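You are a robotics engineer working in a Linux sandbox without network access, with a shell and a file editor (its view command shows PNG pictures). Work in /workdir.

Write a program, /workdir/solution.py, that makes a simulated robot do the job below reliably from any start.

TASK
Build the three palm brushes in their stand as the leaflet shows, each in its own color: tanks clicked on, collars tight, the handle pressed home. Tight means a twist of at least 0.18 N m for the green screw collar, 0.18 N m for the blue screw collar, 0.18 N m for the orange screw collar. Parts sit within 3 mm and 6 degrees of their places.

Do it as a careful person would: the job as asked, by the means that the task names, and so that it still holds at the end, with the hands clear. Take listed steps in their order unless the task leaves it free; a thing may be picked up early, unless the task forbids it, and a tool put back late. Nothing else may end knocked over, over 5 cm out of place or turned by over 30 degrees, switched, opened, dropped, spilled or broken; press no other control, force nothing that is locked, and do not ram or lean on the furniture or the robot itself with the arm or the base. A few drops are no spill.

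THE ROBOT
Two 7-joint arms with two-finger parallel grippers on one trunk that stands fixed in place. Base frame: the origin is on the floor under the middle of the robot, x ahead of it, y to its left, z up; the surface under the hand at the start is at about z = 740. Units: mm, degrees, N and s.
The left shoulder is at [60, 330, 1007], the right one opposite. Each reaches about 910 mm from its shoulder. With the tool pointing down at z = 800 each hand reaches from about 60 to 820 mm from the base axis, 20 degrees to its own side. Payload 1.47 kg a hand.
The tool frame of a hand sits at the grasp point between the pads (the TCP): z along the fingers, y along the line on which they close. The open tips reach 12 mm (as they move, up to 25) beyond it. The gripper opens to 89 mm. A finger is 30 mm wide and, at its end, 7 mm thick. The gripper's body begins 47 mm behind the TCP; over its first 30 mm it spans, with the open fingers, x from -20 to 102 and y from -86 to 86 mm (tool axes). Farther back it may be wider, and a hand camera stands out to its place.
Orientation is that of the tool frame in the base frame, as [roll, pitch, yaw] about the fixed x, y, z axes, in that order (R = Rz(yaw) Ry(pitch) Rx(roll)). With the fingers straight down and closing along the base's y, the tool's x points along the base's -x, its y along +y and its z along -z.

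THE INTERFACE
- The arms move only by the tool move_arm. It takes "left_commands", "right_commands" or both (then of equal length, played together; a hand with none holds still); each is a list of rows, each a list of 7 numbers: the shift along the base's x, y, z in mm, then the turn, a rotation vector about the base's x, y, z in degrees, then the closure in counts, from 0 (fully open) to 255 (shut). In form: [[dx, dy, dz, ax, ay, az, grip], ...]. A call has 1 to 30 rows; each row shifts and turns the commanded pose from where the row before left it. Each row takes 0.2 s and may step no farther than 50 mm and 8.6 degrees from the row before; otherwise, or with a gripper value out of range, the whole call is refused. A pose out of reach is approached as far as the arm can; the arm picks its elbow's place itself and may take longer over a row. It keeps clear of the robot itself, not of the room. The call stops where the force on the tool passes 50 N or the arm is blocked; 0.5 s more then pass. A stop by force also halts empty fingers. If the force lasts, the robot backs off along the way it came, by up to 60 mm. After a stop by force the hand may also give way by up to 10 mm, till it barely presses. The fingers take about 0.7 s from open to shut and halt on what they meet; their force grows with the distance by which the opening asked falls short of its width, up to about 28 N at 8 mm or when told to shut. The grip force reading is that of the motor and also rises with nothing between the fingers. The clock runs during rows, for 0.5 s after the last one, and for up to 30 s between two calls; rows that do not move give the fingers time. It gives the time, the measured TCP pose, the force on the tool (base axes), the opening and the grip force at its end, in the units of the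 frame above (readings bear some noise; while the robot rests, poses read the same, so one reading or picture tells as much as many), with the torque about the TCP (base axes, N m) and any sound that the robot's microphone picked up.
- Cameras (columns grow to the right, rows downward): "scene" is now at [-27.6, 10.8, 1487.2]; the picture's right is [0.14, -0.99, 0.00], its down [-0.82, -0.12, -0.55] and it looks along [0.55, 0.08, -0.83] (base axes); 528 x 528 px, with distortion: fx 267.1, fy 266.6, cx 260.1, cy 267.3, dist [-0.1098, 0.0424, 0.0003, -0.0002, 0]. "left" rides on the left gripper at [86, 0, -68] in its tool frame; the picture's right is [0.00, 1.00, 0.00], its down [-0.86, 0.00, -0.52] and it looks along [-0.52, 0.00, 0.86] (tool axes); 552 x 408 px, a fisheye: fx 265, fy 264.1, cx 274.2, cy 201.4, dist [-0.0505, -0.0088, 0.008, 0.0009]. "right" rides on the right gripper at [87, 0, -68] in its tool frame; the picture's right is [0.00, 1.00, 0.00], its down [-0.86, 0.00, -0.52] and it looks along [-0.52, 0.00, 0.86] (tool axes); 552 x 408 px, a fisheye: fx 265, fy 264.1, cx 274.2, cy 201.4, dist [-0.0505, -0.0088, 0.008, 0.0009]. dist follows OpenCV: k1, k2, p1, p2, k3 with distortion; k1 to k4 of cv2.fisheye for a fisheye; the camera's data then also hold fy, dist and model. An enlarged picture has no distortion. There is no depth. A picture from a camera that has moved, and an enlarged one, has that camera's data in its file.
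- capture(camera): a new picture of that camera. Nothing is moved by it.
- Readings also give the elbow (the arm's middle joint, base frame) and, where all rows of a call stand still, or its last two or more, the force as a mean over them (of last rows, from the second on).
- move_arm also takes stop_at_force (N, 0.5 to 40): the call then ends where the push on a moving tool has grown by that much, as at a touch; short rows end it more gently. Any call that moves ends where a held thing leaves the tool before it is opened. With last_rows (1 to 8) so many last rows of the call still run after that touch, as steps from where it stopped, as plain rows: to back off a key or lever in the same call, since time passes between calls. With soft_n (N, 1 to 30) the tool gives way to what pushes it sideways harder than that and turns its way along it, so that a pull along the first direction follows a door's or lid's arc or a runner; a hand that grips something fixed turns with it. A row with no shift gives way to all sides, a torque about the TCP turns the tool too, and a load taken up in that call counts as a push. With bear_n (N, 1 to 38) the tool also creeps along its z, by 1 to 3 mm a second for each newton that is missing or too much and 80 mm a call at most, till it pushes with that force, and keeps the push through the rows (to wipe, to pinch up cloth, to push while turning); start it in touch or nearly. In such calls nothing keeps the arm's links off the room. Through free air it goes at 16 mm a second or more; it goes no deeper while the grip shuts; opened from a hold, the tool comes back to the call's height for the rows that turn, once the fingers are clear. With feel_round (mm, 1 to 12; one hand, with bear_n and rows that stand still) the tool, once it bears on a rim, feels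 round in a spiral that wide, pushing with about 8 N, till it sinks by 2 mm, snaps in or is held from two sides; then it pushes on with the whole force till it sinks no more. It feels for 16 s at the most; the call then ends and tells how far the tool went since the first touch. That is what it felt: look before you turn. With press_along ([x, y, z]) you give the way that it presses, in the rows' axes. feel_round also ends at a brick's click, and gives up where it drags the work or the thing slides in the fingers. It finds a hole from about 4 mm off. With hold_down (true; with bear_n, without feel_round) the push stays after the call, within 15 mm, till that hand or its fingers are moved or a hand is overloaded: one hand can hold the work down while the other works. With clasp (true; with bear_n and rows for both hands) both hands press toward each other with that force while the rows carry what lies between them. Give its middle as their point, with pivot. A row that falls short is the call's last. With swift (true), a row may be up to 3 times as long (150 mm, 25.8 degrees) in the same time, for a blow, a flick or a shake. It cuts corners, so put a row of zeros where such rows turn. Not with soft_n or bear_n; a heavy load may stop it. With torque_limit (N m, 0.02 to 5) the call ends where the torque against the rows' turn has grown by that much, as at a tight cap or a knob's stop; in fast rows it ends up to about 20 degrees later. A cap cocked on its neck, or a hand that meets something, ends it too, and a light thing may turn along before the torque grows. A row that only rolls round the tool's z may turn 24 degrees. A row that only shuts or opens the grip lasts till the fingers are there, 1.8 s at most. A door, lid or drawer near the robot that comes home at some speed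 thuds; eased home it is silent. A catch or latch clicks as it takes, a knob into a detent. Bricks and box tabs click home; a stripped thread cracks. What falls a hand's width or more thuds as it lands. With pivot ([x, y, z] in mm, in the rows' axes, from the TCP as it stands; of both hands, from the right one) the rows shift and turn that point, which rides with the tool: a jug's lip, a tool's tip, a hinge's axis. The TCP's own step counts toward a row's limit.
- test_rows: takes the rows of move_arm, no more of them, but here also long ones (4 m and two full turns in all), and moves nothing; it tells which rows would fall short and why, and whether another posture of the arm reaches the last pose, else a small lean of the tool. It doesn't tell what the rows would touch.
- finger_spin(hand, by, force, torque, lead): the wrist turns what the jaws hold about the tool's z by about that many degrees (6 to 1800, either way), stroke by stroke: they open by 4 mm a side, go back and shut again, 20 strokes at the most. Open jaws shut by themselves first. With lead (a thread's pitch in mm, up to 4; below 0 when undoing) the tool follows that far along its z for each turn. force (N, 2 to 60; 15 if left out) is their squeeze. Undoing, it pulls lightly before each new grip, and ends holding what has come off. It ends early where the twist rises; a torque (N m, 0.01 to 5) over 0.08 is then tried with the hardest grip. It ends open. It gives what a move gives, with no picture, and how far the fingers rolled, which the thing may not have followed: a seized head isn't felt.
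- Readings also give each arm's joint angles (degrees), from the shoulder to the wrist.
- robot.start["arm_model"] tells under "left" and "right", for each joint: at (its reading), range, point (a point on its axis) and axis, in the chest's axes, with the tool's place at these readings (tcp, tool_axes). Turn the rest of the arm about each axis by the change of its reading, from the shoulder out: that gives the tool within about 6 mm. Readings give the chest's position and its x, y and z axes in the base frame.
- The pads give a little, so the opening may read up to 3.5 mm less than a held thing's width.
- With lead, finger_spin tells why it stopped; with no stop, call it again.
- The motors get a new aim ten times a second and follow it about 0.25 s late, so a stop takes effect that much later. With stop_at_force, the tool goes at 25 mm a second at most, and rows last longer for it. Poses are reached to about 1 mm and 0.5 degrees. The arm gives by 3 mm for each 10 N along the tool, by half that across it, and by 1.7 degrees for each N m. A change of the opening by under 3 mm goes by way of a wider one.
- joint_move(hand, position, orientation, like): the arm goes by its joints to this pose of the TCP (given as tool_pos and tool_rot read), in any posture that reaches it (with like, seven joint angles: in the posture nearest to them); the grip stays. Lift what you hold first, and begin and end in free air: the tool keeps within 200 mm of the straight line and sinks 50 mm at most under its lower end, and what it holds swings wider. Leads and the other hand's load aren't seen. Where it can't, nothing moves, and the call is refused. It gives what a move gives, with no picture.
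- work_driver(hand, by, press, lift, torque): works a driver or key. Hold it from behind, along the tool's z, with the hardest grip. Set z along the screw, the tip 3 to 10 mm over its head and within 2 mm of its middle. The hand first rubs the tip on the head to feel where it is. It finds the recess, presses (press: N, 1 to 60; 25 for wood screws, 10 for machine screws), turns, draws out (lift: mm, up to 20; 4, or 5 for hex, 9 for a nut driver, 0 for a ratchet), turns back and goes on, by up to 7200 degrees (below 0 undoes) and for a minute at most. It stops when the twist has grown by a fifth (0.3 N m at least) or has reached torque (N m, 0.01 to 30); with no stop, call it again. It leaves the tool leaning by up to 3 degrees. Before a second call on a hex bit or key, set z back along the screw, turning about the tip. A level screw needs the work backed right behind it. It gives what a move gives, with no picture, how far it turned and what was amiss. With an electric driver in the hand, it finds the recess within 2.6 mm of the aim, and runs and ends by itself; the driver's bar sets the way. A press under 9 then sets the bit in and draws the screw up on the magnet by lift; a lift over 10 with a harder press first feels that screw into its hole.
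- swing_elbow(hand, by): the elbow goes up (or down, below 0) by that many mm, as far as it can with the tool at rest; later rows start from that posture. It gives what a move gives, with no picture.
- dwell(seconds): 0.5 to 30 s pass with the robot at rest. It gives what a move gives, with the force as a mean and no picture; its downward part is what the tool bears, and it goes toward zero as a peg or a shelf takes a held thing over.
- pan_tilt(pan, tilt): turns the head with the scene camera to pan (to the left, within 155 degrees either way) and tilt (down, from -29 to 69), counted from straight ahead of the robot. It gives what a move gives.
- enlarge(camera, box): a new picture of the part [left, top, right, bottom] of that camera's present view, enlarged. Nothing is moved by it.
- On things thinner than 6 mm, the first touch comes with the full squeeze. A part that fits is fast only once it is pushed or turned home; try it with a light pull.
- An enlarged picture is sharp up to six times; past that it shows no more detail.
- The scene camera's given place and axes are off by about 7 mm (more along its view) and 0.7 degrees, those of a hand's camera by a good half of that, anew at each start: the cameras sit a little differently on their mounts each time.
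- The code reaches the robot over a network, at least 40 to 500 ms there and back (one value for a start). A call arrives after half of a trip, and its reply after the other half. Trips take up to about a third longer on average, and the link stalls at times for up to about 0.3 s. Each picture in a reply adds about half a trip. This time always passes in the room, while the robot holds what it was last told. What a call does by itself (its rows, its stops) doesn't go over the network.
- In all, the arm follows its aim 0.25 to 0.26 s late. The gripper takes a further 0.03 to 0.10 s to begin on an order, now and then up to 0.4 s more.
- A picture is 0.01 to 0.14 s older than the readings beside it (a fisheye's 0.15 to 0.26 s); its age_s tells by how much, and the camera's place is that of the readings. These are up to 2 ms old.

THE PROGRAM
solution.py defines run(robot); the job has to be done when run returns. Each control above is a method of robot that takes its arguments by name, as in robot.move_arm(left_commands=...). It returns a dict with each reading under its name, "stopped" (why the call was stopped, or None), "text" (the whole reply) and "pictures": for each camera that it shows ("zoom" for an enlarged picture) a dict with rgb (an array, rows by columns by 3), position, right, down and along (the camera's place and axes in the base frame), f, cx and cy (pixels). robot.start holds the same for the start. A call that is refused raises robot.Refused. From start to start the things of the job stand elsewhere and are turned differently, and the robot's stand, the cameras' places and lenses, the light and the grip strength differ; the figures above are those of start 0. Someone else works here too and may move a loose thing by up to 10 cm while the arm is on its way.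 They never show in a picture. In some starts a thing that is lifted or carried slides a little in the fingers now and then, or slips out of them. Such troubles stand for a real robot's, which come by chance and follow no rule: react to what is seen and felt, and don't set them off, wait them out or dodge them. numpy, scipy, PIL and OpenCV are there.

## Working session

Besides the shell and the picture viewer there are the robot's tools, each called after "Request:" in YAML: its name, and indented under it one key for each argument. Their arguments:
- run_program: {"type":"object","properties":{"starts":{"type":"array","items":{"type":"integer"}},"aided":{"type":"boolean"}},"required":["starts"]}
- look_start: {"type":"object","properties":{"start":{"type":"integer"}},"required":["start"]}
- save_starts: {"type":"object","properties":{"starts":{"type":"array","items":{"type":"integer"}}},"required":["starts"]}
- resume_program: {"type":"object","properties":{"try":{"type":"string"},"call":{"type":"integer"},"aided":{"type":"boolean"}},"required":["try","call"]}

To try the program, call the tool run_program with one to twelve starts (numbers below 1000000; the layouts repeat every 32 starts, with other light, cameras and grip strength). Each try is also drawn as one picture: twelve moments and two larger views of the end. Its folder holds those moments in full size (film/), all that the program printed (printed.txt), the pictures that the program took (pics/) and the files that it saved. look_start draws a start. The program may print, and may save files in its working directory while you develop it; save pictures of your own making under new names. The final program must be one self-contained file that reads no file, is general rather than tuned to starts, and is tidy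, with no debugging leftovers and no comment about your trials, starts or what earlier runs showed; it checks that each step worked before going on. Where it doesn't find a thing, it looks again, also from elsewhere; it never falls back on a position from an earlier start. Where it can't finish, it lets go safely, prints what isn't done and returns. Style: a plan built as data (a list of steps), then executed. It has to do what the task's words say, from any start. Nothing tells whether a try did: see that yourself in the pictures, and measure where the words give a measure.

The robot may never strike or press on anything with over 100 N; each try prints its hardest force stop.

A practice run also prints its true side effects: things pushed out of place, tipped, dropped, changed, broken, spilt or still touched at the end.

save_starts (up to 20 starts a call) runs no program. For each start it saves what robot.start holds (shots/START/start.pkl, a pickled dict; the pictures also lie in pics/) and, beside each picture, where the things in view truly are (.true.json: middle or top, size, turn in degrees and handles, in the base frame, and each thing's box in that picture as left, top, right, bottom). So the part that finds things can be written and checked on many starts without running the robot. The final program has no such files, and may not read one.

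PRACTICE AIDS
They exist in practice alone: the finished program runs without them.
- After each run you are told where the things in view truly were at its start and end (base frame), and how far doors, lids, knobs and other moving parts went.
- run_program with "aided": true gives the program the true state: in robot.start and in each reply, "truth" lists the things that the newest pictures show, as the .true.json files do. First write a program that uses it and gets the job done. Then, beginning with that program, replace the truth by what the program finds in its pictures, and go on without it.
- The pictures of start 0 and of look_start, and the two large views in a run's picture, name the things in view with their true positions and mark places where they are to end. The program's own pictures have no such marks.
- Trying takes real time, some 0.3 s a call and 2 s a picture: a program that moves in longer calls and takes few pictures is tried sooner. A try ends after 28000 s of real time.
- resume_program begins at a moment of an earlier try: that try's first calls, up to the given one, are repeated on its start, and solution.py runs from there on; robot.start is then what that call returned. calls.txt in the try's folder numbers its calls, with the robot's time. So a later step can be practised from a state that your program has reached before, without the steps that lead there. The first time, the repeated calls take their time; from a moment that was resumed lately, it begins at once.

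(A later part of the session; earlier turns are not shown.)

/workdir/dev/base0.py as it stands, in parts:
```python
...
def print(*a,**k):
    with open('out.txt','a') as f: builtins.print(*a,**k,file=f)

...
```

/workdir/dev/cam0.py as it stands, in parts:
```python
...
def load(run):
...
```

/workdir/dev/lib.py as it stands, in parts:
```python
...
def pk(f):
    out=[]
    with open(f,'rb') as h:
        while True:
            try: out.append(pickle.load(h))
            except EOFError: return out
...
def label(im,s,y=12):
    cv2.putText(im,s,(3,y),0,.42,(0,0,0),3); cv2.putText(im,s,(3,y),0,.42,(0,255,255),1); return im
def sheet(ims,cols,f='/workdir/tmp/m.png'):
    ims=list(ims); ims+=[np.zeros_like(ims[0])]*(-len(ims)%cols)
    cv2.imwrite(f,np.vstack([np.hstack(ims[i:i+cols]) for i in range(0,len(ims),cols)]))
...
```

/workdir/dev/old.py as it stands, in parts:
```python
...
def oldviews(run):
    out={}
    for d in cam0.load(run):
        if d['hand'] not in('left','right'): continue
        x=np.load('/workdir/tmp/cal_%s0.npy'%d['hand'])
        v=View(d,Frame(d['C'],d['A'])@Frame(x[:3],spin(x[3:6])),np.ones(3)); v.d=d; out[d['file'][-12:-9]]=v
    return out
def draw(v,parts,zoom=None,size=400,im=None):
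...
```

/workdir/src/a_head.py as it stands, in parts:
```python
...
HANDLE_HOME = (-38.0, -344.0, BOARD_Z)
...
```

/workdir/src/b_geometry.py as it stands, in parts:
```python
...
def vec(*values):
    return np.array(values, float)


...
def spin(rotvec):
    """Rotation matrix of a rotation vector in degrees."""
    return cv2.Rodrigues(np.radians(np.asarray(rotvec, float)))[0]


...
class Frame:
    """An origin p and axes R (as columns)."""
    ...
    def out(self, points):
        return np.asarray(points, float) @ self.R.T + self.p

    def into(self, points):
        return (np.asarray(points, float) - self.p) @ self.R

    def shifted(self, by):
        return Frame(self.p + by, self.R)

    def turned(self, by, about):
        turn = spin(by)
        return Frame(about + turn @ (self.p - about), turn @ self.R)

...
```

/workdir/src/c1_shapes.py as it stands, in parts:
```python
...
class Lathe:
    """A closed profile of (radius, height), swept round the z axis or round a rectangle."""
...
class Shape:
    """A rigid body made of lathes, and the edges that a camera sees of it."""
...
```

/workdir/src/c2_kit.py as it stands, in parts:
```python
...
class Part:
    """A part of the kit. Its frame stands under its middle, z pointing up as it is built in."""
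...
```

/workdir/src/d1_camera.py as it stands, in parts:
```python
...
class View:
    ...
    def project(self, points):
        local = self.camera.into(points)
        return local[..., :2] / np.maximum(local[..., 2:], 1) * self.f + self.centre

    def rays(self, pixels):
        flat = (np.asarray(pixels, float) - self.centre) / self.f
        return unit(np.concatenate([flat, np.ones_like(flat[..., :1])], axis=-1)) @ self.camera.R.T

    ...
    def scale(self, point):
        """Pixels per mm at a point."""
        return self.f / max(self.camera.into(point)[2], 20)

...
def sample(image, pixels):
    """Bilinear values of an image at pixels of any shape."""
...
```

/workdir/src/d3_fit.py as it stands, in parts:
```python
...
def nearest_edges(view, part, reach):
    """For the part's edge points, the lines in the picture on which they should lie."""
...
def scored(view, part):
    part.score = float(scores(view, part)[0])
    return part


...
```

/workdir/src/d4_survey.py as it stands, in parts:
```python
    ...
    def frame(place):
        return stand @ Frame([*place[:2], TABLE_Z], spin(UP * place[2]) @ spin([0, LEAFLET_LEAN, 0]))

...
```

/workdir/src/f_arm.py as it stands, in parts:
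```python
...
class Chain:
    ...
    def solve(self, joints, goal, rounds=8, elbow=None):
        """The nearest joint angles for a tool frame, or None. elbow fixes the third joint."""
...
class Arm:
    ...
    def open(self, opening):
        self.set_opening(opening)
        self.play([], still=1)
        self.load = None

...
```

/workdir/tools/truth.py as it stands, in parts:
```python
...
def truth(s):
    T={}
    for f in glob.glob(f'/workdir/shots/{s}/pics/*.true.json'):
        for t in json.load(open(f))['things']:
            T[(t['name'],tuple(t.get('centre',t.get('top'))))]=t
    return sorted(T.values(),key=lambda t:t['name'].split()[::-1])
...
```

```bash
cd /workdir && cat tools/build.sh tools/sub.py dev/hook.py dev/lib.py dev/old.py dev/collect1.py dev/tight3.py dev/ts.py
```

```text
#!/bin/bash
cd /workdir; python3 - "$@" <<'PY'
import sys,glob
s='\n\n'.join(open(f).read() for f in sorted(glob.glob('src/*.py')))
for f in sys.argv[1:]: s+=open(f).read()
compile(s,'solution.py','exec'); open('solution.py','w').write(s)
PY
def sub(f,a,b,n=None):
    f='/workdir/'+f; s=open(f).read(); assert a in s,(f,a); assert n is not None or s.count(a)==1,('many',f,a); open(f,'w').write(s.replace(a,b))
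def between(f,a,b,new):
    f='/workdir/'+f; s=open(f).read(); i=s.index(a); j=s.index(b,i+1) if b else len(s); open(f,'w').write(s[:i]+new+s[j:])


# ---- dev hook
import pickle as _pk, time as _tm, builtins as _bi, traceback as _tb
_T0=_tm.time(); _LINK=[]
def log(*a):
    with open('out.txt','a') as f, np.printoptions(precision=1,suppress=True,linewidth=200):
        l=_LINK[0] if _LINK else None
        _bi.print(f"#{getattr(l,'n',0)} {l.readings['clock'] if l else 0:.0f}s/{_tm.time()-_T0:.0f}",*[round(float(x),2) if isinstance(x,(float,np.floating)) else x for x in a],file=f)
_call=Link.__call__
def _logged(self,control,**k):
    if not _LINK: _LINK.append(self)
    t=_tm.time(); r=_call(self,control,**k); self.n=getattr(self,'n',0)+1
    with open('calls.pkl','ab') as f: _pk.dump(dict(n=self.n,name=control,args=k,dt=_tm.time()-t,t=t-_T0,r={a:b for a,b in r.items() if a!='pictures'}),f)
    ex=[l for l in r['text'].split('\n') if l.startswith('heard') or 'out of reach' in l]
    if r['stopped'] and 'as was asked' not in r['stopped']: ex.append(r['stopped'])
    if ex: log('   !',ex)
    return r
Link.__call__=_logged
def keep(view,tag,**extra):
    n=_LINK[0].n
    with open('views.pkl','ab') as f:
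        _pk.dump(dict(n=n,tag=tag,png=cv2.imencode('.png',view.raw)[1],f=view.f,c=view.centre,p=view.camera.p,R=view.camera.R,gains=view.gains,hidden=cv2.imencode('.png',view.hidden)[1],truth=_LINK[0].readings.get('truth'),**extra),f)
import glob,pickle,sys,time
for _f in sorted(glob.glob('/workdir/src/*.py')): exec(compile(open(_f).read(),_f,'exec'))
np.set_printoptions(precision=1,suppress=True,linewidth=200)
def pk(f):
    out=[]
    with open(f,'rb') as h:
        while True:
            try: out.append(pickle.load(h))
            except EOFError: return out
def views(run,*tags):
    out=[]
    for d in pk(run+'/views.pkl'):
        if tags and not any(d['tag'].startswith(t) for t in tags): continue
        v=View(dict(f=d['f'],cx=d['c'][0],cy=d['c'][1],rgb=cv2.imdecode(d['png'],1)),Frame(d['p'],d['R']),d['gains']); v.hidden=cv2.imdecode(d['hidden'],0); v.d=d; v.run=run; out.append(v)
    return out
def bgr(v): return np.ascontiguousarray(np.clip(v.raw*(v.gains/v.gains.min()),0,255).astype(np.uint8)[...,::-1])
def label(im,s,y=12):
    cv2.putText(im,s,(3,y),0,.42,(0,0,0),3); cv2.putText(im,s,(3,y),0,.42,(0,255,255),1); return im
def sheet(ims,cols,f='/workdir/tmp/m.png'):
    ims=list(ims); ims+=[np.zeros_like(ims[0])]*(-len(ims)%cols)
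    cv2.imwrite(f,np.vstack([np.hstack(ims[i:i+cols]) for i in range(0,len(ims),cols)]))
exec(open('/workdir/dev/old.py').read())
import sys; sys.path.insert(0,'/workdir/dev')
import cam0
def oldviews(run):
    out={}
    for d in cam0.load(run):
        if d['hand'] not in('left','right'): continue
        x=np.load('/workdir/tmp/cal_%s0.npy'%d['hand'])
        v=View(d,Frame(d['C'],d['A'])@Frame(x[:3],spin(x[3:6])),np.ones(3)); v.d=d; out[d['file'][-12:-9]]=v
    return out
def draw(v,parts,zoom=None,size=400,im=None):
    im=bgr(v) if im is None else im; o=np.zeros(2); k=size/im.shape[1]
    if zoom:
        c=v.project(parts[0].centre); r=parts[0].shape.bound*v.scale(parts[0].centre)*zoom; o=c-r; k=size/(2*r)
    im=cv2.warpAffine(im,np.array([[k,0,-k*o[0]],[0,k,-k*o[1]]]),(size,size),flags=cv2.INTER_CUBIC)
    for p in parts:
        s=p.sight(v.camera.p)
        for u,w,ou in zip((v.project(s.points)-o)*k,s.weights,s.outer):
            cv2.circle(im,tuple((u*8).round().astype(int).tolist()),7,(255,0,255) if ou else (0,255,255),-1,cv2.LINE_AA,3)
    return im
def kc(t):
    n=t['name'].split(); k=n[-1]; return k,{'valve':'red','plunger':'white','handle':'wood'}.get(k,n[0])
CAMERA_AXES=np.array([[0,1,0],[-.856,0,-.517],[-.517,0,.856]]).T
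def run(robot):
    link=Link(robot); arms={s:Arm(link,s) for s in('left','right')}
    blocks=[Block(Frame([600,0,TABLE_Z+50]),(500,900,80))]
    for a in arms.values():
        r=a.route(a.rest,blocks); log(a.side,a.joints,r and r.posture); a.travel(r,still=0); log(a.joints)
    head=Eye(link,'scene',robot.start['pictures']['scene']); cam=head.given(head.lens)
    v=head.look(cam,vec(530,25,PLATE_Z),240); keep(v,'scene0')
    stand,order=stand_in(v); log(stand.p,stand.yaw,order); head.gains=grey_gains(v,stand); log(head.gains*100)
    for y in(330,-330):
        keep(head.look(cam,stand.out([0,y,PLATE_Z]),240),'scene')
    keep(head.look(cam,stand.out([200,0,PLATE_Z]),420),'scenewide')
    blocks=[Block(Frame([600,0,TABLE_Z]),(500,900,60)),Block(stand@Frame([-38,-344,817]),(65,12,66)),Block(stand@Frame([300,0,873],spin([0,15,0])),(50,300,140))]
    def look(a,p,rad): return a.eye.look(a.tool@Frame(CAMERA_IN_TOOL,CAMERA_AXES),p,rad)
    T=robot.start['truth']
    for a in arms.values():
        S=stand.out([0,0,PLATE_Z]); tools=[];views=[]; sg=np.sign(a.shoulder[1])
        for yaw,lean,dist in((70*sg,0,250),(0,0,190),(-20*sg,35,260),(-110*sg,0,230)):
            for extra in (0,12,24):
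                R=spin(level(a.bearing(S)-90)*extra)@downward(yaw,lean,yaw)
                goal=Frame(S-R@(CAMERA_IN_TOOL+dist*vec(-.36,0,.933)),R); r=a.route(goal,blocks)
                if r: break
            else: log('no route',yaw); continue
            a.travel(r,still=3); log(a.side,extra,a.tool.p-goal.p,a.joints,r.posture-a.joints)
            tools.append(a.tool); views.append(look(a,S,115)); keep(views[-1],'cal',tool=(a.tool.p,a.tool.R),side=a.side)
        a.eye.offset=solve_offset(tools,[v.camera for v in views])
        for v in views: v.camera=v.camera.shifted(a.eye.offset)
        a.eye.gains=np.median([grey_gains(v,stand) for v in views],axis=0)
        for v in views: v.gains=a.eye.gains
        a.eye.correction,stand,s=solve_camera(views,stand,order); log('CAL',a.side,a.eye.offset,s.x,len(s.fun),np.abs(s.fun[:-7]).mean()*.12,a.eye.gains*100)
        mine=[t for t in T if (t['centre'][1]>0)==(a.side=='left')]
        mine=[t for t in mine if t['tilt']>0 or t['foot_top_z'][0]!=752 or 'tank' in t['name'] or 'plunger' in t['name']]
        while mine:
            t=min(mine,key=lambda t:norm(vec(*t['centre'])-a.tool.p)); mine.remove(t); P=vec(*t['centre']); y0=lean_and_yaw(a.aim.R)[1]
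            for extra,dy in itertools.product((0,15,30),(0,45,-45,90,-90,180)):
                R=downward(y0+dy,extra,a.bearing(P)); goal=Frame(P-R@(CAMERA_IN_TOOL+240*vec(-.36,0,.933)),R); r=a.route(goal,blocks)
                if r: break
            else: log('no route',t); continue
            a.travel(r); keep(look(a,P,70),'over',thing=t,tool=(a.tool.p,a.tool.R),side=a.side,stand=(stand.p,stand.R))
            for u in link.robot.capture(camera=a.side)['truth'] if 0 else []: pass
        a.travel(a.route(a.rest,blocks),still=0)
    log('end')
CAMERA_AXES=np.array([[0,1,0],[-.856,0,-.517],[-.517,0,.856]]).T
def run(robot):
    st=_pk.load(open('/workdir/shots/0/start.pkl','rb'))
    robot.start['pictures']=st['pictures']
    link=Link(robot); L,R=Arm(link,'left'),Arm(link,'right')
    R.set_opening(64); L.set_opening(66)
    def tr(): return [(*map(int,t['centre']),int(t['yaw']),int(t['tilt'])) for t in link.readings['truth'] if 'green' in t['name'] and 'button' not in t['name']]
    def rep(s): log(s,'R',R.reading('ft_torque')[2],R.force,'L',L.reading('ft_torque'),L.force,L.opening,L.tool.out([0,0,14]),tr())
    P=vec(558.5,132,856.8)
    link('capture',camera='left')
    Rh=downward(0,78,0)
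    def hold(z): return Frame(vec(P[0],P[1],z)-14*Rh[:,2],Rh)
    L.shift(-60*L.aim.axis); R.shift(UP*130,step=40); L.move(hold(810).shifted(-60*Rh[:,2])); L.move(hold(810),step=10,still=2); rep('start')
    for z in (810,809,808,807,806,805,811,812,813):
        L.move(hold(z+4),still=1); L.move(hold(z),still=2); L.trim(hold(z))
        L.set_opening(56); L.play([],still=1)
        L.set_opening(45); L.play([],still=3); rep(f'z{z} soft')
        if L.opening<49: L.shut(); L.play([],still=1); rep('   shut')
        L.open(62)
    L.move(hold(809),still=2); L.trim(hold(809)); L.set_opening(45); L.play([],still=3); L.shut()
    Rt=downward(0,13,180); top=Frame(vec(P[0],P[1],834)-Rt[:,2]*tip_reach(51),Rt).turned(UP*12,P)
    R.move(top.shifted(-100*top.axis)); R.move(top,still=2); R.trim(top); rep('top'); R.shut(); rep('top shut')
    for i in range(12):
        R.play([R.aim.turned(-UP*2,P)],still=1); rep('turn')
        if R.reading('ft_torque')[2]>.42: break
    R.open(62); rep('open'); R.move(top.turned(-UP*30,P),still=2); rep('swung -18');  R.move(top.turned(-UP*12,P),still=2); L.open(62); rep('open')
exec(open('/workdir/dev/lib.py').read())
sys.path.insert(0,'tools'); from truth import truth
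W=[(k,c) for k in('head','tank','button','collar') for c in COLORS]+3*[('valve','red'),('plunger','white')]
ims=[]
_so=sort_out
def sort_out(a,b): S.extend(a); return _so(a,b)
for r in sys.argv[1:]:
    vs=views('runs/015_start'+r,'scene'); vs[0].gains=vs[1].gains
    st,o=stand_in(vs[0]); t0=time.time(); lf=leaflet_in(vs[3],st); print(st.into(lf.p),lf.yaw,time.time()-t0)
    h=Part('handle','wood',st@Frame([-38,-344,752])); h=scored(vs[2],fit(vs[2],best_shift(vs[2],h,15),bottom_at(752),pointing(UP,3))); print('handle',st.into(h.frame.p),h.tilt,h.score)
    S=[]
    for v in vs[:3]:
        v.hide(lf.out(lattice([0],[-210,210],[0,297])[:,:3]))
        for pc in h.shape.pieces: v.hide(h.frame.out(pc.rings.reshape(-1,3)),2)
    P=parts_in(vs[:3],W,st); print(len(P),time.time()-t0)
    T=truth(r); dd=[]
    for p in P:
        tt=[t for t in T if kc(t)==(p.kind,p.color)]
        t=min(tt,key=lambda t:norm(p.centre-t['centre'])) if tt else None
        (p.score<.8 or not t or abs(p.tilt-t["tilt"])>6 or abs(p.centre[2]-t["centre"][2])>3) and dd.append(f"{p} {p.score:.2f} {p.tilt:.0f}/{t and int(t['tilt'])} {t and (p.centre-t['centre']).round().astype(int)}")
    print('; '.join(dd))
    print('REJ',[(str(p),round(p.score,2),[str(q) for q in P if q.overlaps(p)] or st.into(p.centre).round().tolist()) for p in S if not any(q.overlaps(p) and str(q)==str(p) for q in P)])
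    ims+=[label(draw(max(vs[:3],key=lambda v:-abs(v.project(p.centre)-264).max()),[p],1.5,200),f"{p} {p.score:.2f}") for p in P[-8:]]
sheet(ims,8)
```

View /workdir/start0/pics/000_scene.png

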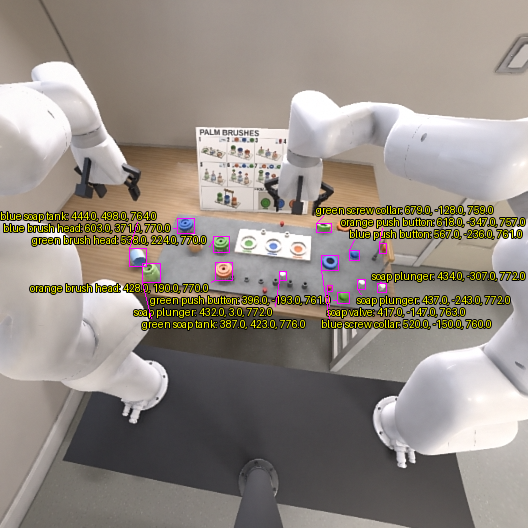

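```bash
cd /workdir && ls runs runs/018_start0 runs/015_start3 && cat runs/015_start3/out.txt | head -40 && cat tools/truth.py && python3 - <<'E'
import pickle
s=pickle.load(open('shots/0/start.pkl','rb'))
print([k for k in s]); print(s['text'][:1500])
E
```

```text
runs:
002_start0
003_start0
004_start0
005_start0
006_start0
007_start0
008_start0
009_start0
010_start0
011_start0
012_start0
013_start0
014_start0
015_start11
015_start3
015_start8
016_start0
017_start0
018_start0

runs/015_start3:
calls.pkl
calls.txt
film
film.png
out.txt
pics
printed.txt
solution.py
views.pkl

runs/018_start0:
calls.pkl
calls.txt
film
film.png
out.txt
pics
printed.txt
solution.py
#0 0s/0 left [-23.9 -11.1   7.4 115.6   1.5  75.5 163. ] [ -4.7 -38.6 -25.3 136.7 -15.8  79.5 -12.1]
#1 3s/2 [ -3.5 -39.3 -26.  137.  -16.5  79.6 -11.5]
#1 3s/2 right [  30.5   10.8   11.7   86.6   -2.2   82.8 -137.8] [-23.  -35.1 -11.8 137.2  -6.9  77.4 -21.2]
#2 6s/5 [-23.1 -35.1 -11.9 137.1  -7.   77.4 -21.5]
#3 6s/6 [550.7  -0.6   0. ] 0.04 ('green', 'blue', 'orange')
#3 6s/6 [ 98.6  99.2 102.4]
#7 10s/11 left 0 [ 0.9 -0.8 -0.2] [ 19.1  26.4  18.2  89.6  -9.   65.3 109.3] [-0.9 -0.1  1.   0.4 -0.2 -0.   0.1]
#9 12s/14 left 0 [ 1.5 -0.9  0.3] [ 11.2  28.7  28.2  98.2 -15.6  56.8  45. ] [-0.8  0.1  1.   0.1 -0.7  0.3  0.4]
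#11 14s/18 left 0 [ 0.9 -0.6 -1.3] [  6.5  -2.8  27.2 142.6 -49.5   9.   60.9] [-4.4 -0.7  4.4  0.5  1.9 -0.5 -1.4]
#13 16s/21 left 0 [ 1.3 -0.3 -0.9] [  7.4  30.2  32.9  91.1 -17.7  64.  -65.3] [ 1.2 -0.8 -1.7  0.3  1.2 -0.2 -0.8]
#14 16s/22 CAL left [-0.4  0.6 -0.5] [ -4.    0.6   2.9   0.1  -0.1   0.2 557.9  -4.8  -0.2  -0.2] 31 0.04 [ 97.1 100.1 103.1]
#28 34s/42 right 0 [0.5 0.3 0. ] [  4.6  30.4  36.3  88.5 -19.1  67.3 114.4] [-2.1  0.7  2.8  0.  -1.5  0.4  1.1]
#30 36s/44 right 0 [1.1 0.  0. ] [ -4.   35.5  47.2  96.5 -29.2  61.   52.5] [-0.2  0.   0.3  0.2 -0.1  0.   0.1]
#32 38s/46 right 0 [ 1.   0.5 -0.3] [-22.6  -4.3  55.4 143.3 -41.7   6.8  53.9] [-4.7 -1.6  5.2  1.   6.3 -1.1 -4.8]
#34 40s/49 right 0 [1.  0.1 0. ] [ -7.3  38.3  53.5  89.4 -32.4  68.8 -57.8] [ 0.7 -0.7 -1.2  0.1  1.1 -0.3 -0.5]
#35 40s/50 CAL right [0.2 0.  0.4] [ -2.    0.4   3.5   0.3  -0.1  -0.  558.   -4.7  -0.3   0.1] 31 0.07 [ 97.6  98.3 104.5]
#44 53s/64 end
import json,glob,sys
def truth(s):
    T={}
    for f in glob.glob(f'/workdir/shots/{s}/pics/*.true.json'):
        for t in json.load(open(f))['things']:
            T[(t['name'],tuple(t.get('centre',t.get('top'))))]=t
    return sorted(T.values(),key=lambda t:t['name'].split()[::-1])
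if __name__=='__main__':
    for s in sys.argv[1:]:
        T=truth(s)
        xs=[t['centre'][0] for t in T]; ys=[t['centre'][1] for t in T]
        print(s,len(T),'x',min(xs),max(xs),'y',min(ys),max(ys), 'odd:', [(t['name'],t['centre'],t['tilt']) for t in T if t['tilt']>0 or t['foot_top_z'][0]!=752])
['stopped', 'text', 'clock', 'left_tool_pos', 'left_tool_rot', 'left_contact_force', 'left_ft_torque', 'left_gripper_width', 'left_gripper_force', 'left_joint angles', 'left_elbow', 'right_tool_pos', 'right_tool_rot', 'right_contact_force', 'right_ft_torque', 'right_gripper_width', 'right_gripper_force', 'right_joint angles', 'right_elbow', 'chest position', 'chest axes', 'head pan, tilt', 'pictures', 'arm_model']
clock: 0.0
left_tool_pos: [457.6, 448.5, 1038.9]
left_tool_rot: [180.0, 0.0, 180.0]
left_contact_force: [-0.5, -0.4, -0.9]
left_ft_torque: [0.0, 0.01, 0.05]
left_gripper_width: 88.8
left_gripper_force: 0.1
left_joint angles: [-67.3, -18.1, 44.2, 117.9, 12.9, 75.7, 152.2]
left_elbow: [70.6, 265.3, 1297.3]
right_tool_pos: [518.5, -9.3, 989.3]
right_tool_rot: [-180.0, 0.0, -180.0]
right_contact_force: [0.7, 0.4, -0.2]
right_ft_torque: [0.04, 0.01, 0.01]
right_gripper_width: 88.5
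right_gripper_force: 0.1
right_joint angles: [13.5, 18.1, 25.3, 92.0, -8.0, 71.7, -139.7]
right_elbow: [187.7, -274.7, 1270.3]
chest position: [0.0, -0.0, 1006.9]
chest axes: [[1.0, 0.0, 0.0], [0.0, 1.0, 0.0], [0.0, 0.0, 1.0]]
head pan, tilt: [8.3, 56.3]
```

```bash
cd /workdir && python3 - <<'E'
exec(open('dev/lib.py').read())
V=oldviews('runs/014_start0'); print(list(V))
st=Frame([558,45,0])
h=Part('handle','wood',st@Frame(HANDLE_HOME))
ims=[]
for k in ('023','025','028'):
    ims.append(label(draw(V[k],[h],None,500),k))
for k in ('030','033','035'):
    ims.append(label(draw(V[k],[h.at(st@Frame([48,0,762]))],None,500),k))
sheet(ims,3)
E
```

```text
['008', '010', '011', '013', '016', '023', '025', '028', '030', '033', '035']
```

View /workdir/tmp/m.png

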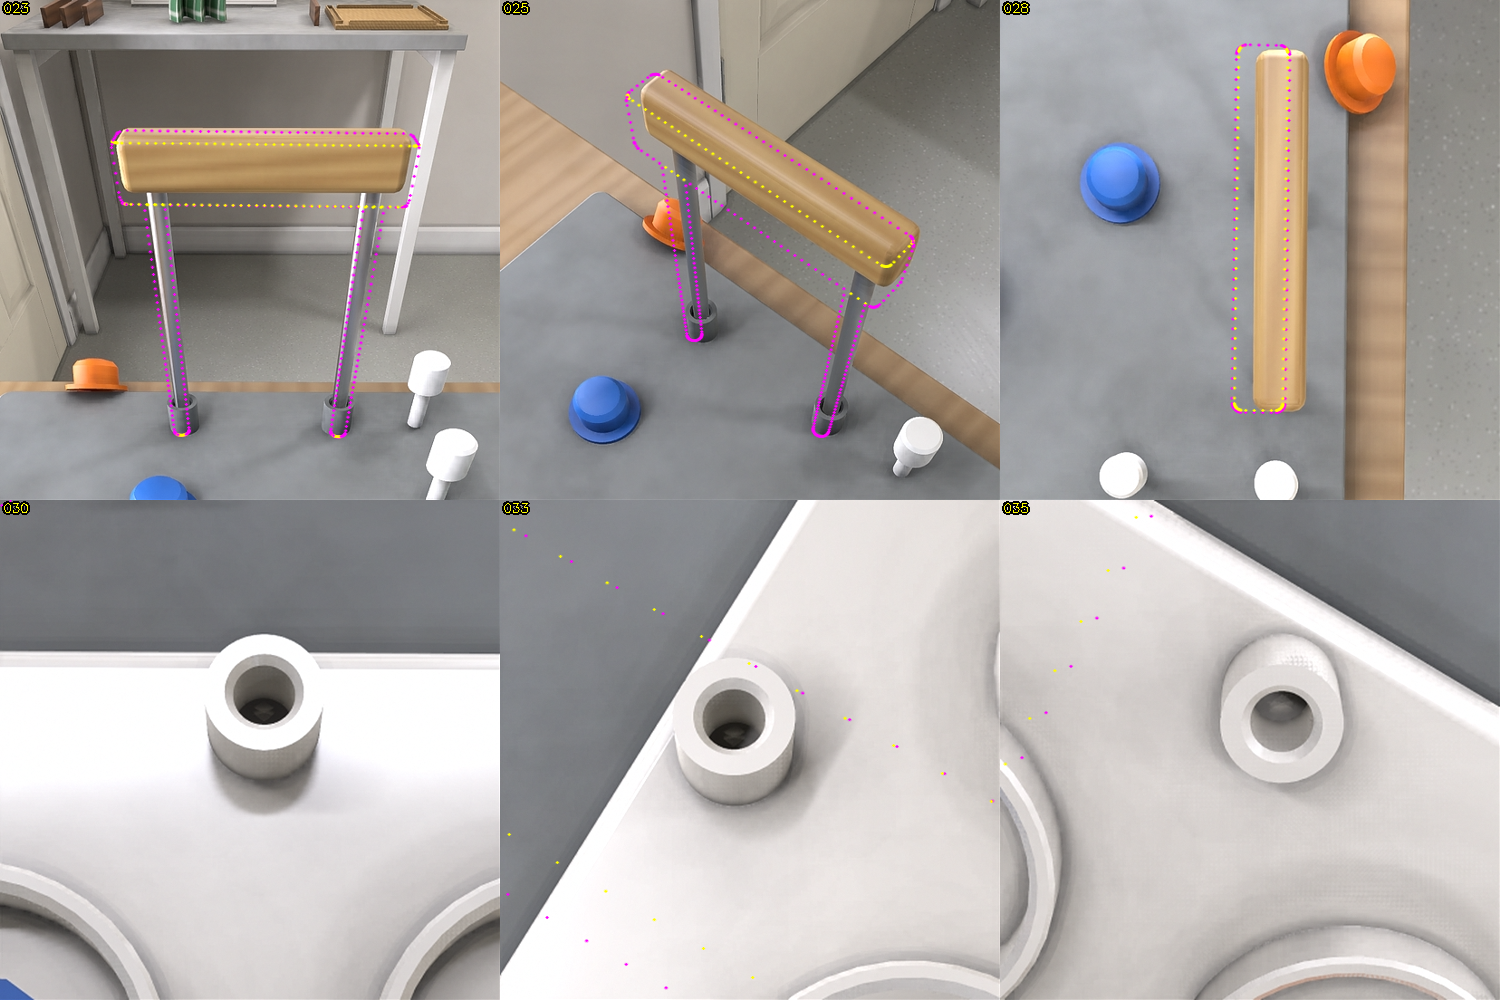

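```bash
cd /workdir && python3 - <<'E'
exec(open('dev/lib.py').read())
sys.path.insert(0,'tools'); from truth import truth
import json
for s in range(16):
    for t in truth(s):
        if 'handle' in t['name'] or 'stand' in t['name']: print(s,{k:v for k,v in t.items() if k!='box'})
V=oldviews('runs/014_start0')
def tri(obs):
    A=np.zeros((3,3));b=np.zeros(3)
    for k,(u,v) in obs.items():
        w=V[k]; s=w.raw.shape[1]/500; r=w.rays(vec(u,v)*s); M=np.eye(3)-np.outer(r,r); A+=M; b+=M@w.camera.p
    p=np.linalg.solve(A,b); return p,[ (V[k].project(p)/(V[k].raw.shape[1]/500)-o).round(1) for k,o in obs.items()]
print(tri({'030':(264,191),'033':(234,215),'035':(282,222)}))
for k in ('030','033','035'): print(V[k].camera.p, V[k].f)
E
```

```text
(array([611.1,   2.8, 775.2]), [array([-0.5,  0.3]), array([ 0.3, -0.7]), array([-0.2, -0.4])])
[536.8   4.  967. ] 1561.9
[572.6  63.9 963.1] 1557.3
[666.7  40.5 963.3] 1557.3
```

```bash
cd /workdir && python3 - <<'E'
exec(open('dev/lib.py').read())
import json,os
seen=set()
for f in glob.glob('runs/*/calls.pkl'):
    for c in pk(f):
        for t in c['r'].get('truth') or []:
            if ('handle' in t['name'] or 'stand' in t['name'] or 'tray' in t['name']) and (f,t['name']) not in seen:
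                seen.add((f,t['name'])); print(f,{k:v for k,v in t.items() if k!='box'})
V=oldviews('runs/014_start0')
# socket circles
def circ(x,r,n=60):
    a=np.linspace(0,2*np.pi,n,endpoint=False); return x[:3]+r*np.c_[np.cos(a),np.sin(a),0*a]
x=vec(611.1,2.8,775.2)
ims=[]
for k in ('030','033','035'):
    v=V[k]; 
    g=np.mgrid[-12:12:.05,-12:12:.05].transpose(1,2,0); P=x+np.concatenate([g,0*g[...,:1]],-1)
    im=sample(v.raw,v.project(P))[...,::-1].copy()
    for r in (4,5,6,7,8,9): 
        for p in circ(vec(0,0,0),r,24): cv2.circle(im,(int(240+p[0]*20),int(240+p[1]*20)),1,(0,0,255),-1)
    ims.append(im)
sheet(ims,3)
E
```

```text
runs/018_start0/calls.pkl {'name': 'carrying handle', 'centre': [521.0, -299.0, 817.0], 'size': [108.0, 16.0, 130.0], 'yaw': 0.0, 'tilt': 6, 'foot_top_z': [751.0, 882.0]}
runs/018_start0/calls.pkl {'name': 'brush stand', 'centre': [570.0, 45.0, 764.0], 'size': [260.0, 108.0, 24.0], 'yaw': -90.0, 'tilt': 0, 'foot_top_z': [752.0, 776.0]}
runs/016_start0/calls.pkl {'name': 'brush stand', 'centre': [570.0, 45.0, 764.0], 'size': [260.0, 108.0, 24.0], 'yaw': -90.0, 'tilt': 0, 'foot_top_z': [752.0, 776.0]}
```

View /workdir/tmp/m.png

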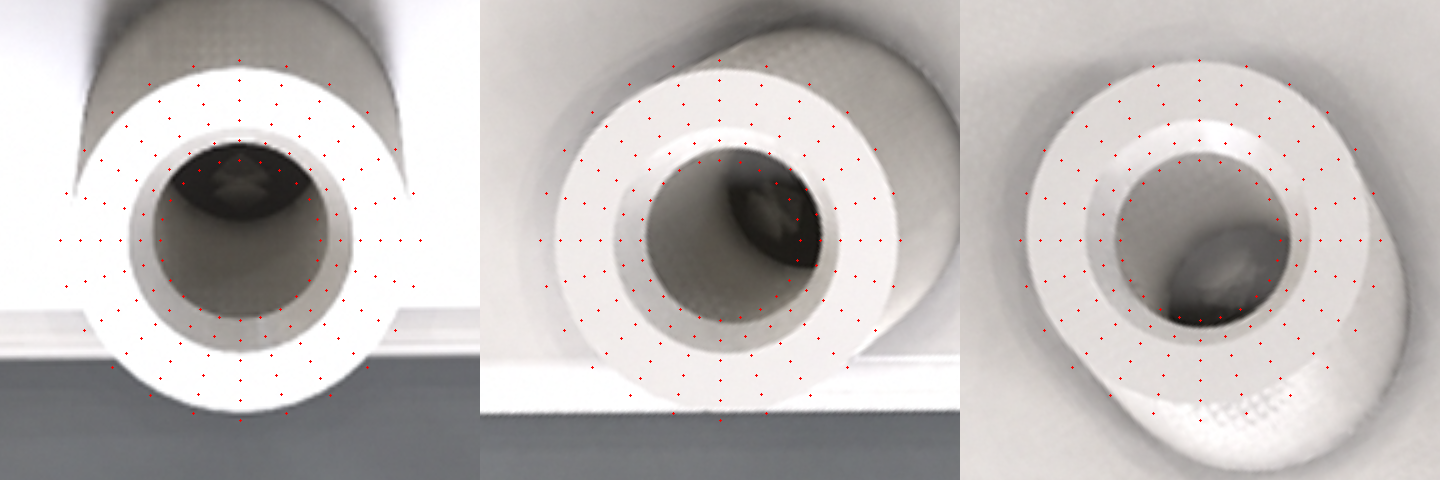

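```bash
cd /workdir && cat > dev/hfit.py <<'E'
exec(open('dev/lib.py').read())
V=oldviews('runs/014_start0')
st=Frame([558,45,0])
def mk(sp,r,hb,c,L=108):
    q=c*(1-.7071)
    return Shape(Lathe([(0,130-hb),(0.3,130-hb),(c-q,130-hb+q),(c,130-hb+c),(c,130-c),(c-q,130-q),(.3,130),(0,130)],stretch=(L/2-c,8-c)),
      *(Lathe([(0,0),(r-1,0),(r,1),(r,131-hb),(0,131-hb)],x=x,painted=False) for x in (-sp,sp)))
SHAPES['handle']=mk(43,4,18,5)
h=Part('handle','wood',st@Frame([-37,-343,752],spin([3,0,0])))
vs=[V[k] for k in ('023','025','028')]
def multi(h):
  for reach in (5,4,3,2,1,.7,.5):
    obs=[(v,)+nearest_edges(v,h,reach) for v in vs]
    def f(x):
        fr=h.frame.turned(x[3:],h.centre).shifted(x[:3])
        return np.concatenate([(np.sum(v.project(fr.out(h.frame.into(p)))*a,1)-l)/v.scale(h.centre)*np.sqrt(w*len(w)) for v,p,a,l,w in obs])
    s=least_squares(f,np.zeros(6),loss='cauchy',f_scale=reach/3); x=s.x
    h=h.at(h.frame.turned(x[3:],h.centre).shifted(x[:3]))
  return h,np.abs(s.fun).mean()
for a in ((43,4,18,5),(42,4,18,5),(43,4,16,5),(43,4,20,5),(43,3.5,18,5),(43,4,18,4),(43,4,18,6)):
    SHAPES['handle']=mk(*a); h2,e=multi(h.at(h.frame)); print(a,round(e,3),st.into(h2.frame.p),round(h2.tilt,1),round(h2.frame.yaw,1),[round(scored(v,h2).score,2) for v in vs])
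SHAPES['handle']=mk(43,4,18,5); h2,e=multi(h.at(h.frame))
sheet([draw(v,[h2],1.,600) for v in vs],3)
E
python3 dev/hfit.py
```

```text
(43, 4, 18, 5) 0.267 [ -39.1 -346.   752. ] 1.9 0.1 [0.59, 0.48, 0.73]
(42, 4, 18, 5) 0.307 [ -38.5 -346.4  752.1] 1.7 0.3 [0.64, 0.57, 0.68]
(43, 4, 16, 5) 0.246 [ -39.  -346.   752.2] 1.9 0.2 [0.55, 0.45, 0.7]
(43, 4, 20, 5) 0.257 [ -39.4 -346.3  752.5] 1.8 0.2 [0.48, 0.48, 0.71]
(43, 3.5, 18, 5) 0.267 [ -38.5 -345.9  752.1] 2.0 0.2 [0.56, 0.5, 0.74]
(43, 4, 18, 4) 0.266 [ -39.4 -346.1  752.3] 1.8 0.1 [0.62, 0.52, 0.63]
(43, 4, 18, 6) 0.24 [ -39.3 -346.2  752.7] 1.9 0.1 [0.57, 0.41, 0.61]
```

View /workdir/tmp/m.png

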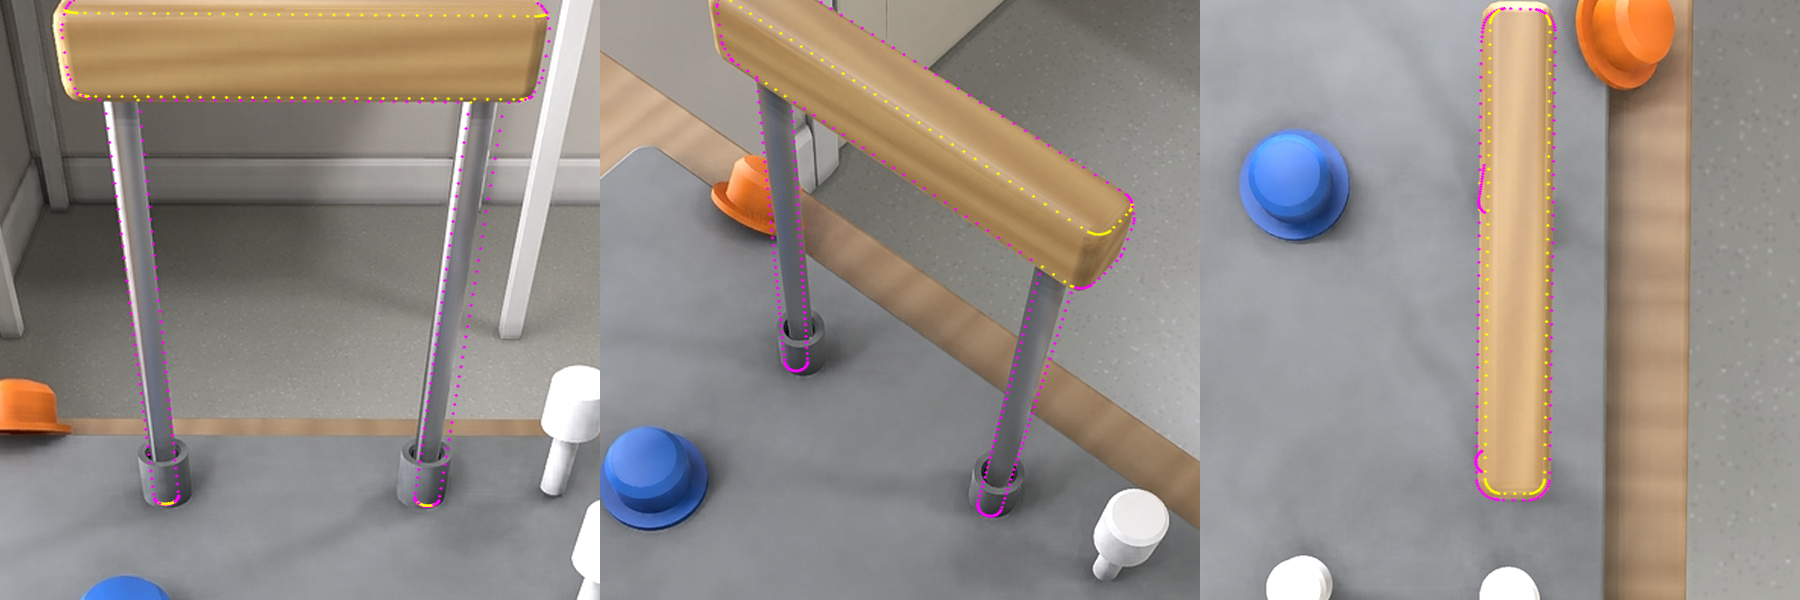

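```bash
cd /workdir && python3 - <<'E'
src=open('dev/hfit.py').read().split("for a in (")[0]
exec(src)
h=Part('handle','wood',st@Frame([-38,-346,752],spin([2,0,0])))
for a in ((42,4,18,3),(42,4,18,4),(42,4,18,2.5),(42.5,4,18,3),(41.5,4,18,3),(42,3.7,18,3),(42,4,17,3),(42,4,19,3)):
    SHAPES['handle']=mk(*a); h2,e=multi(h.at(h.frame)); h2,e=multi(h2); print(a,round(e,3),st.into(h2.frame.p),round(h2.tilt,1),round(h2.frame.yaw,1),[round(scored(v,h2).score,2) for v in vs])
SHAPES['handle']=mk(42,4,18,3); h2,e=multi(h.at(h.frame))
sheet([draw(v,[h2],1.15,600) for v in vs],3)
E
```

```text
(42, 4, 18, 3) 0.236 [ -38.4 -349.7  752. ] 0.4 0.4 [0.72, 0.58, 0.77]
(42, 4, 18, 4) 0.22 [ -38.3 -349.9  752.2] 0.3 0.3 [0.73, 0.71, 0.81]
(42, 4, 18, 2.5) 0.245 [ -38.5 -349.7  751.9] 0.5 0.4 [0.64, 0.51, 0.63]
(42.5, 4, 18, 3) 0.242 [ -38.7 -349.4  752. ] 0.5 0.1 [0.7, 0.55, 0.82]
(41.5, 4, 18, 3) 0.246 [ -39.9 -346.4  752.2] 1.9 0.4 [0.54, 0.51, 0.72]
(42, 3.7, 18, 3) 0.247 [ -38.6 -349.   752. ] 0.6 0.3 [0.73, 0.57, 0.83]
(42, 4, 17, 3) 0.232 [ -38.3 -349.7  751.4] 0.4 0.3 [0.66, 0.74, 0.77]
(42, 4, 19, 3) 0.211 [ -38.4 -349.8  751.9] 0.4 0.4 [0.5, 0.43, 0.75]
```

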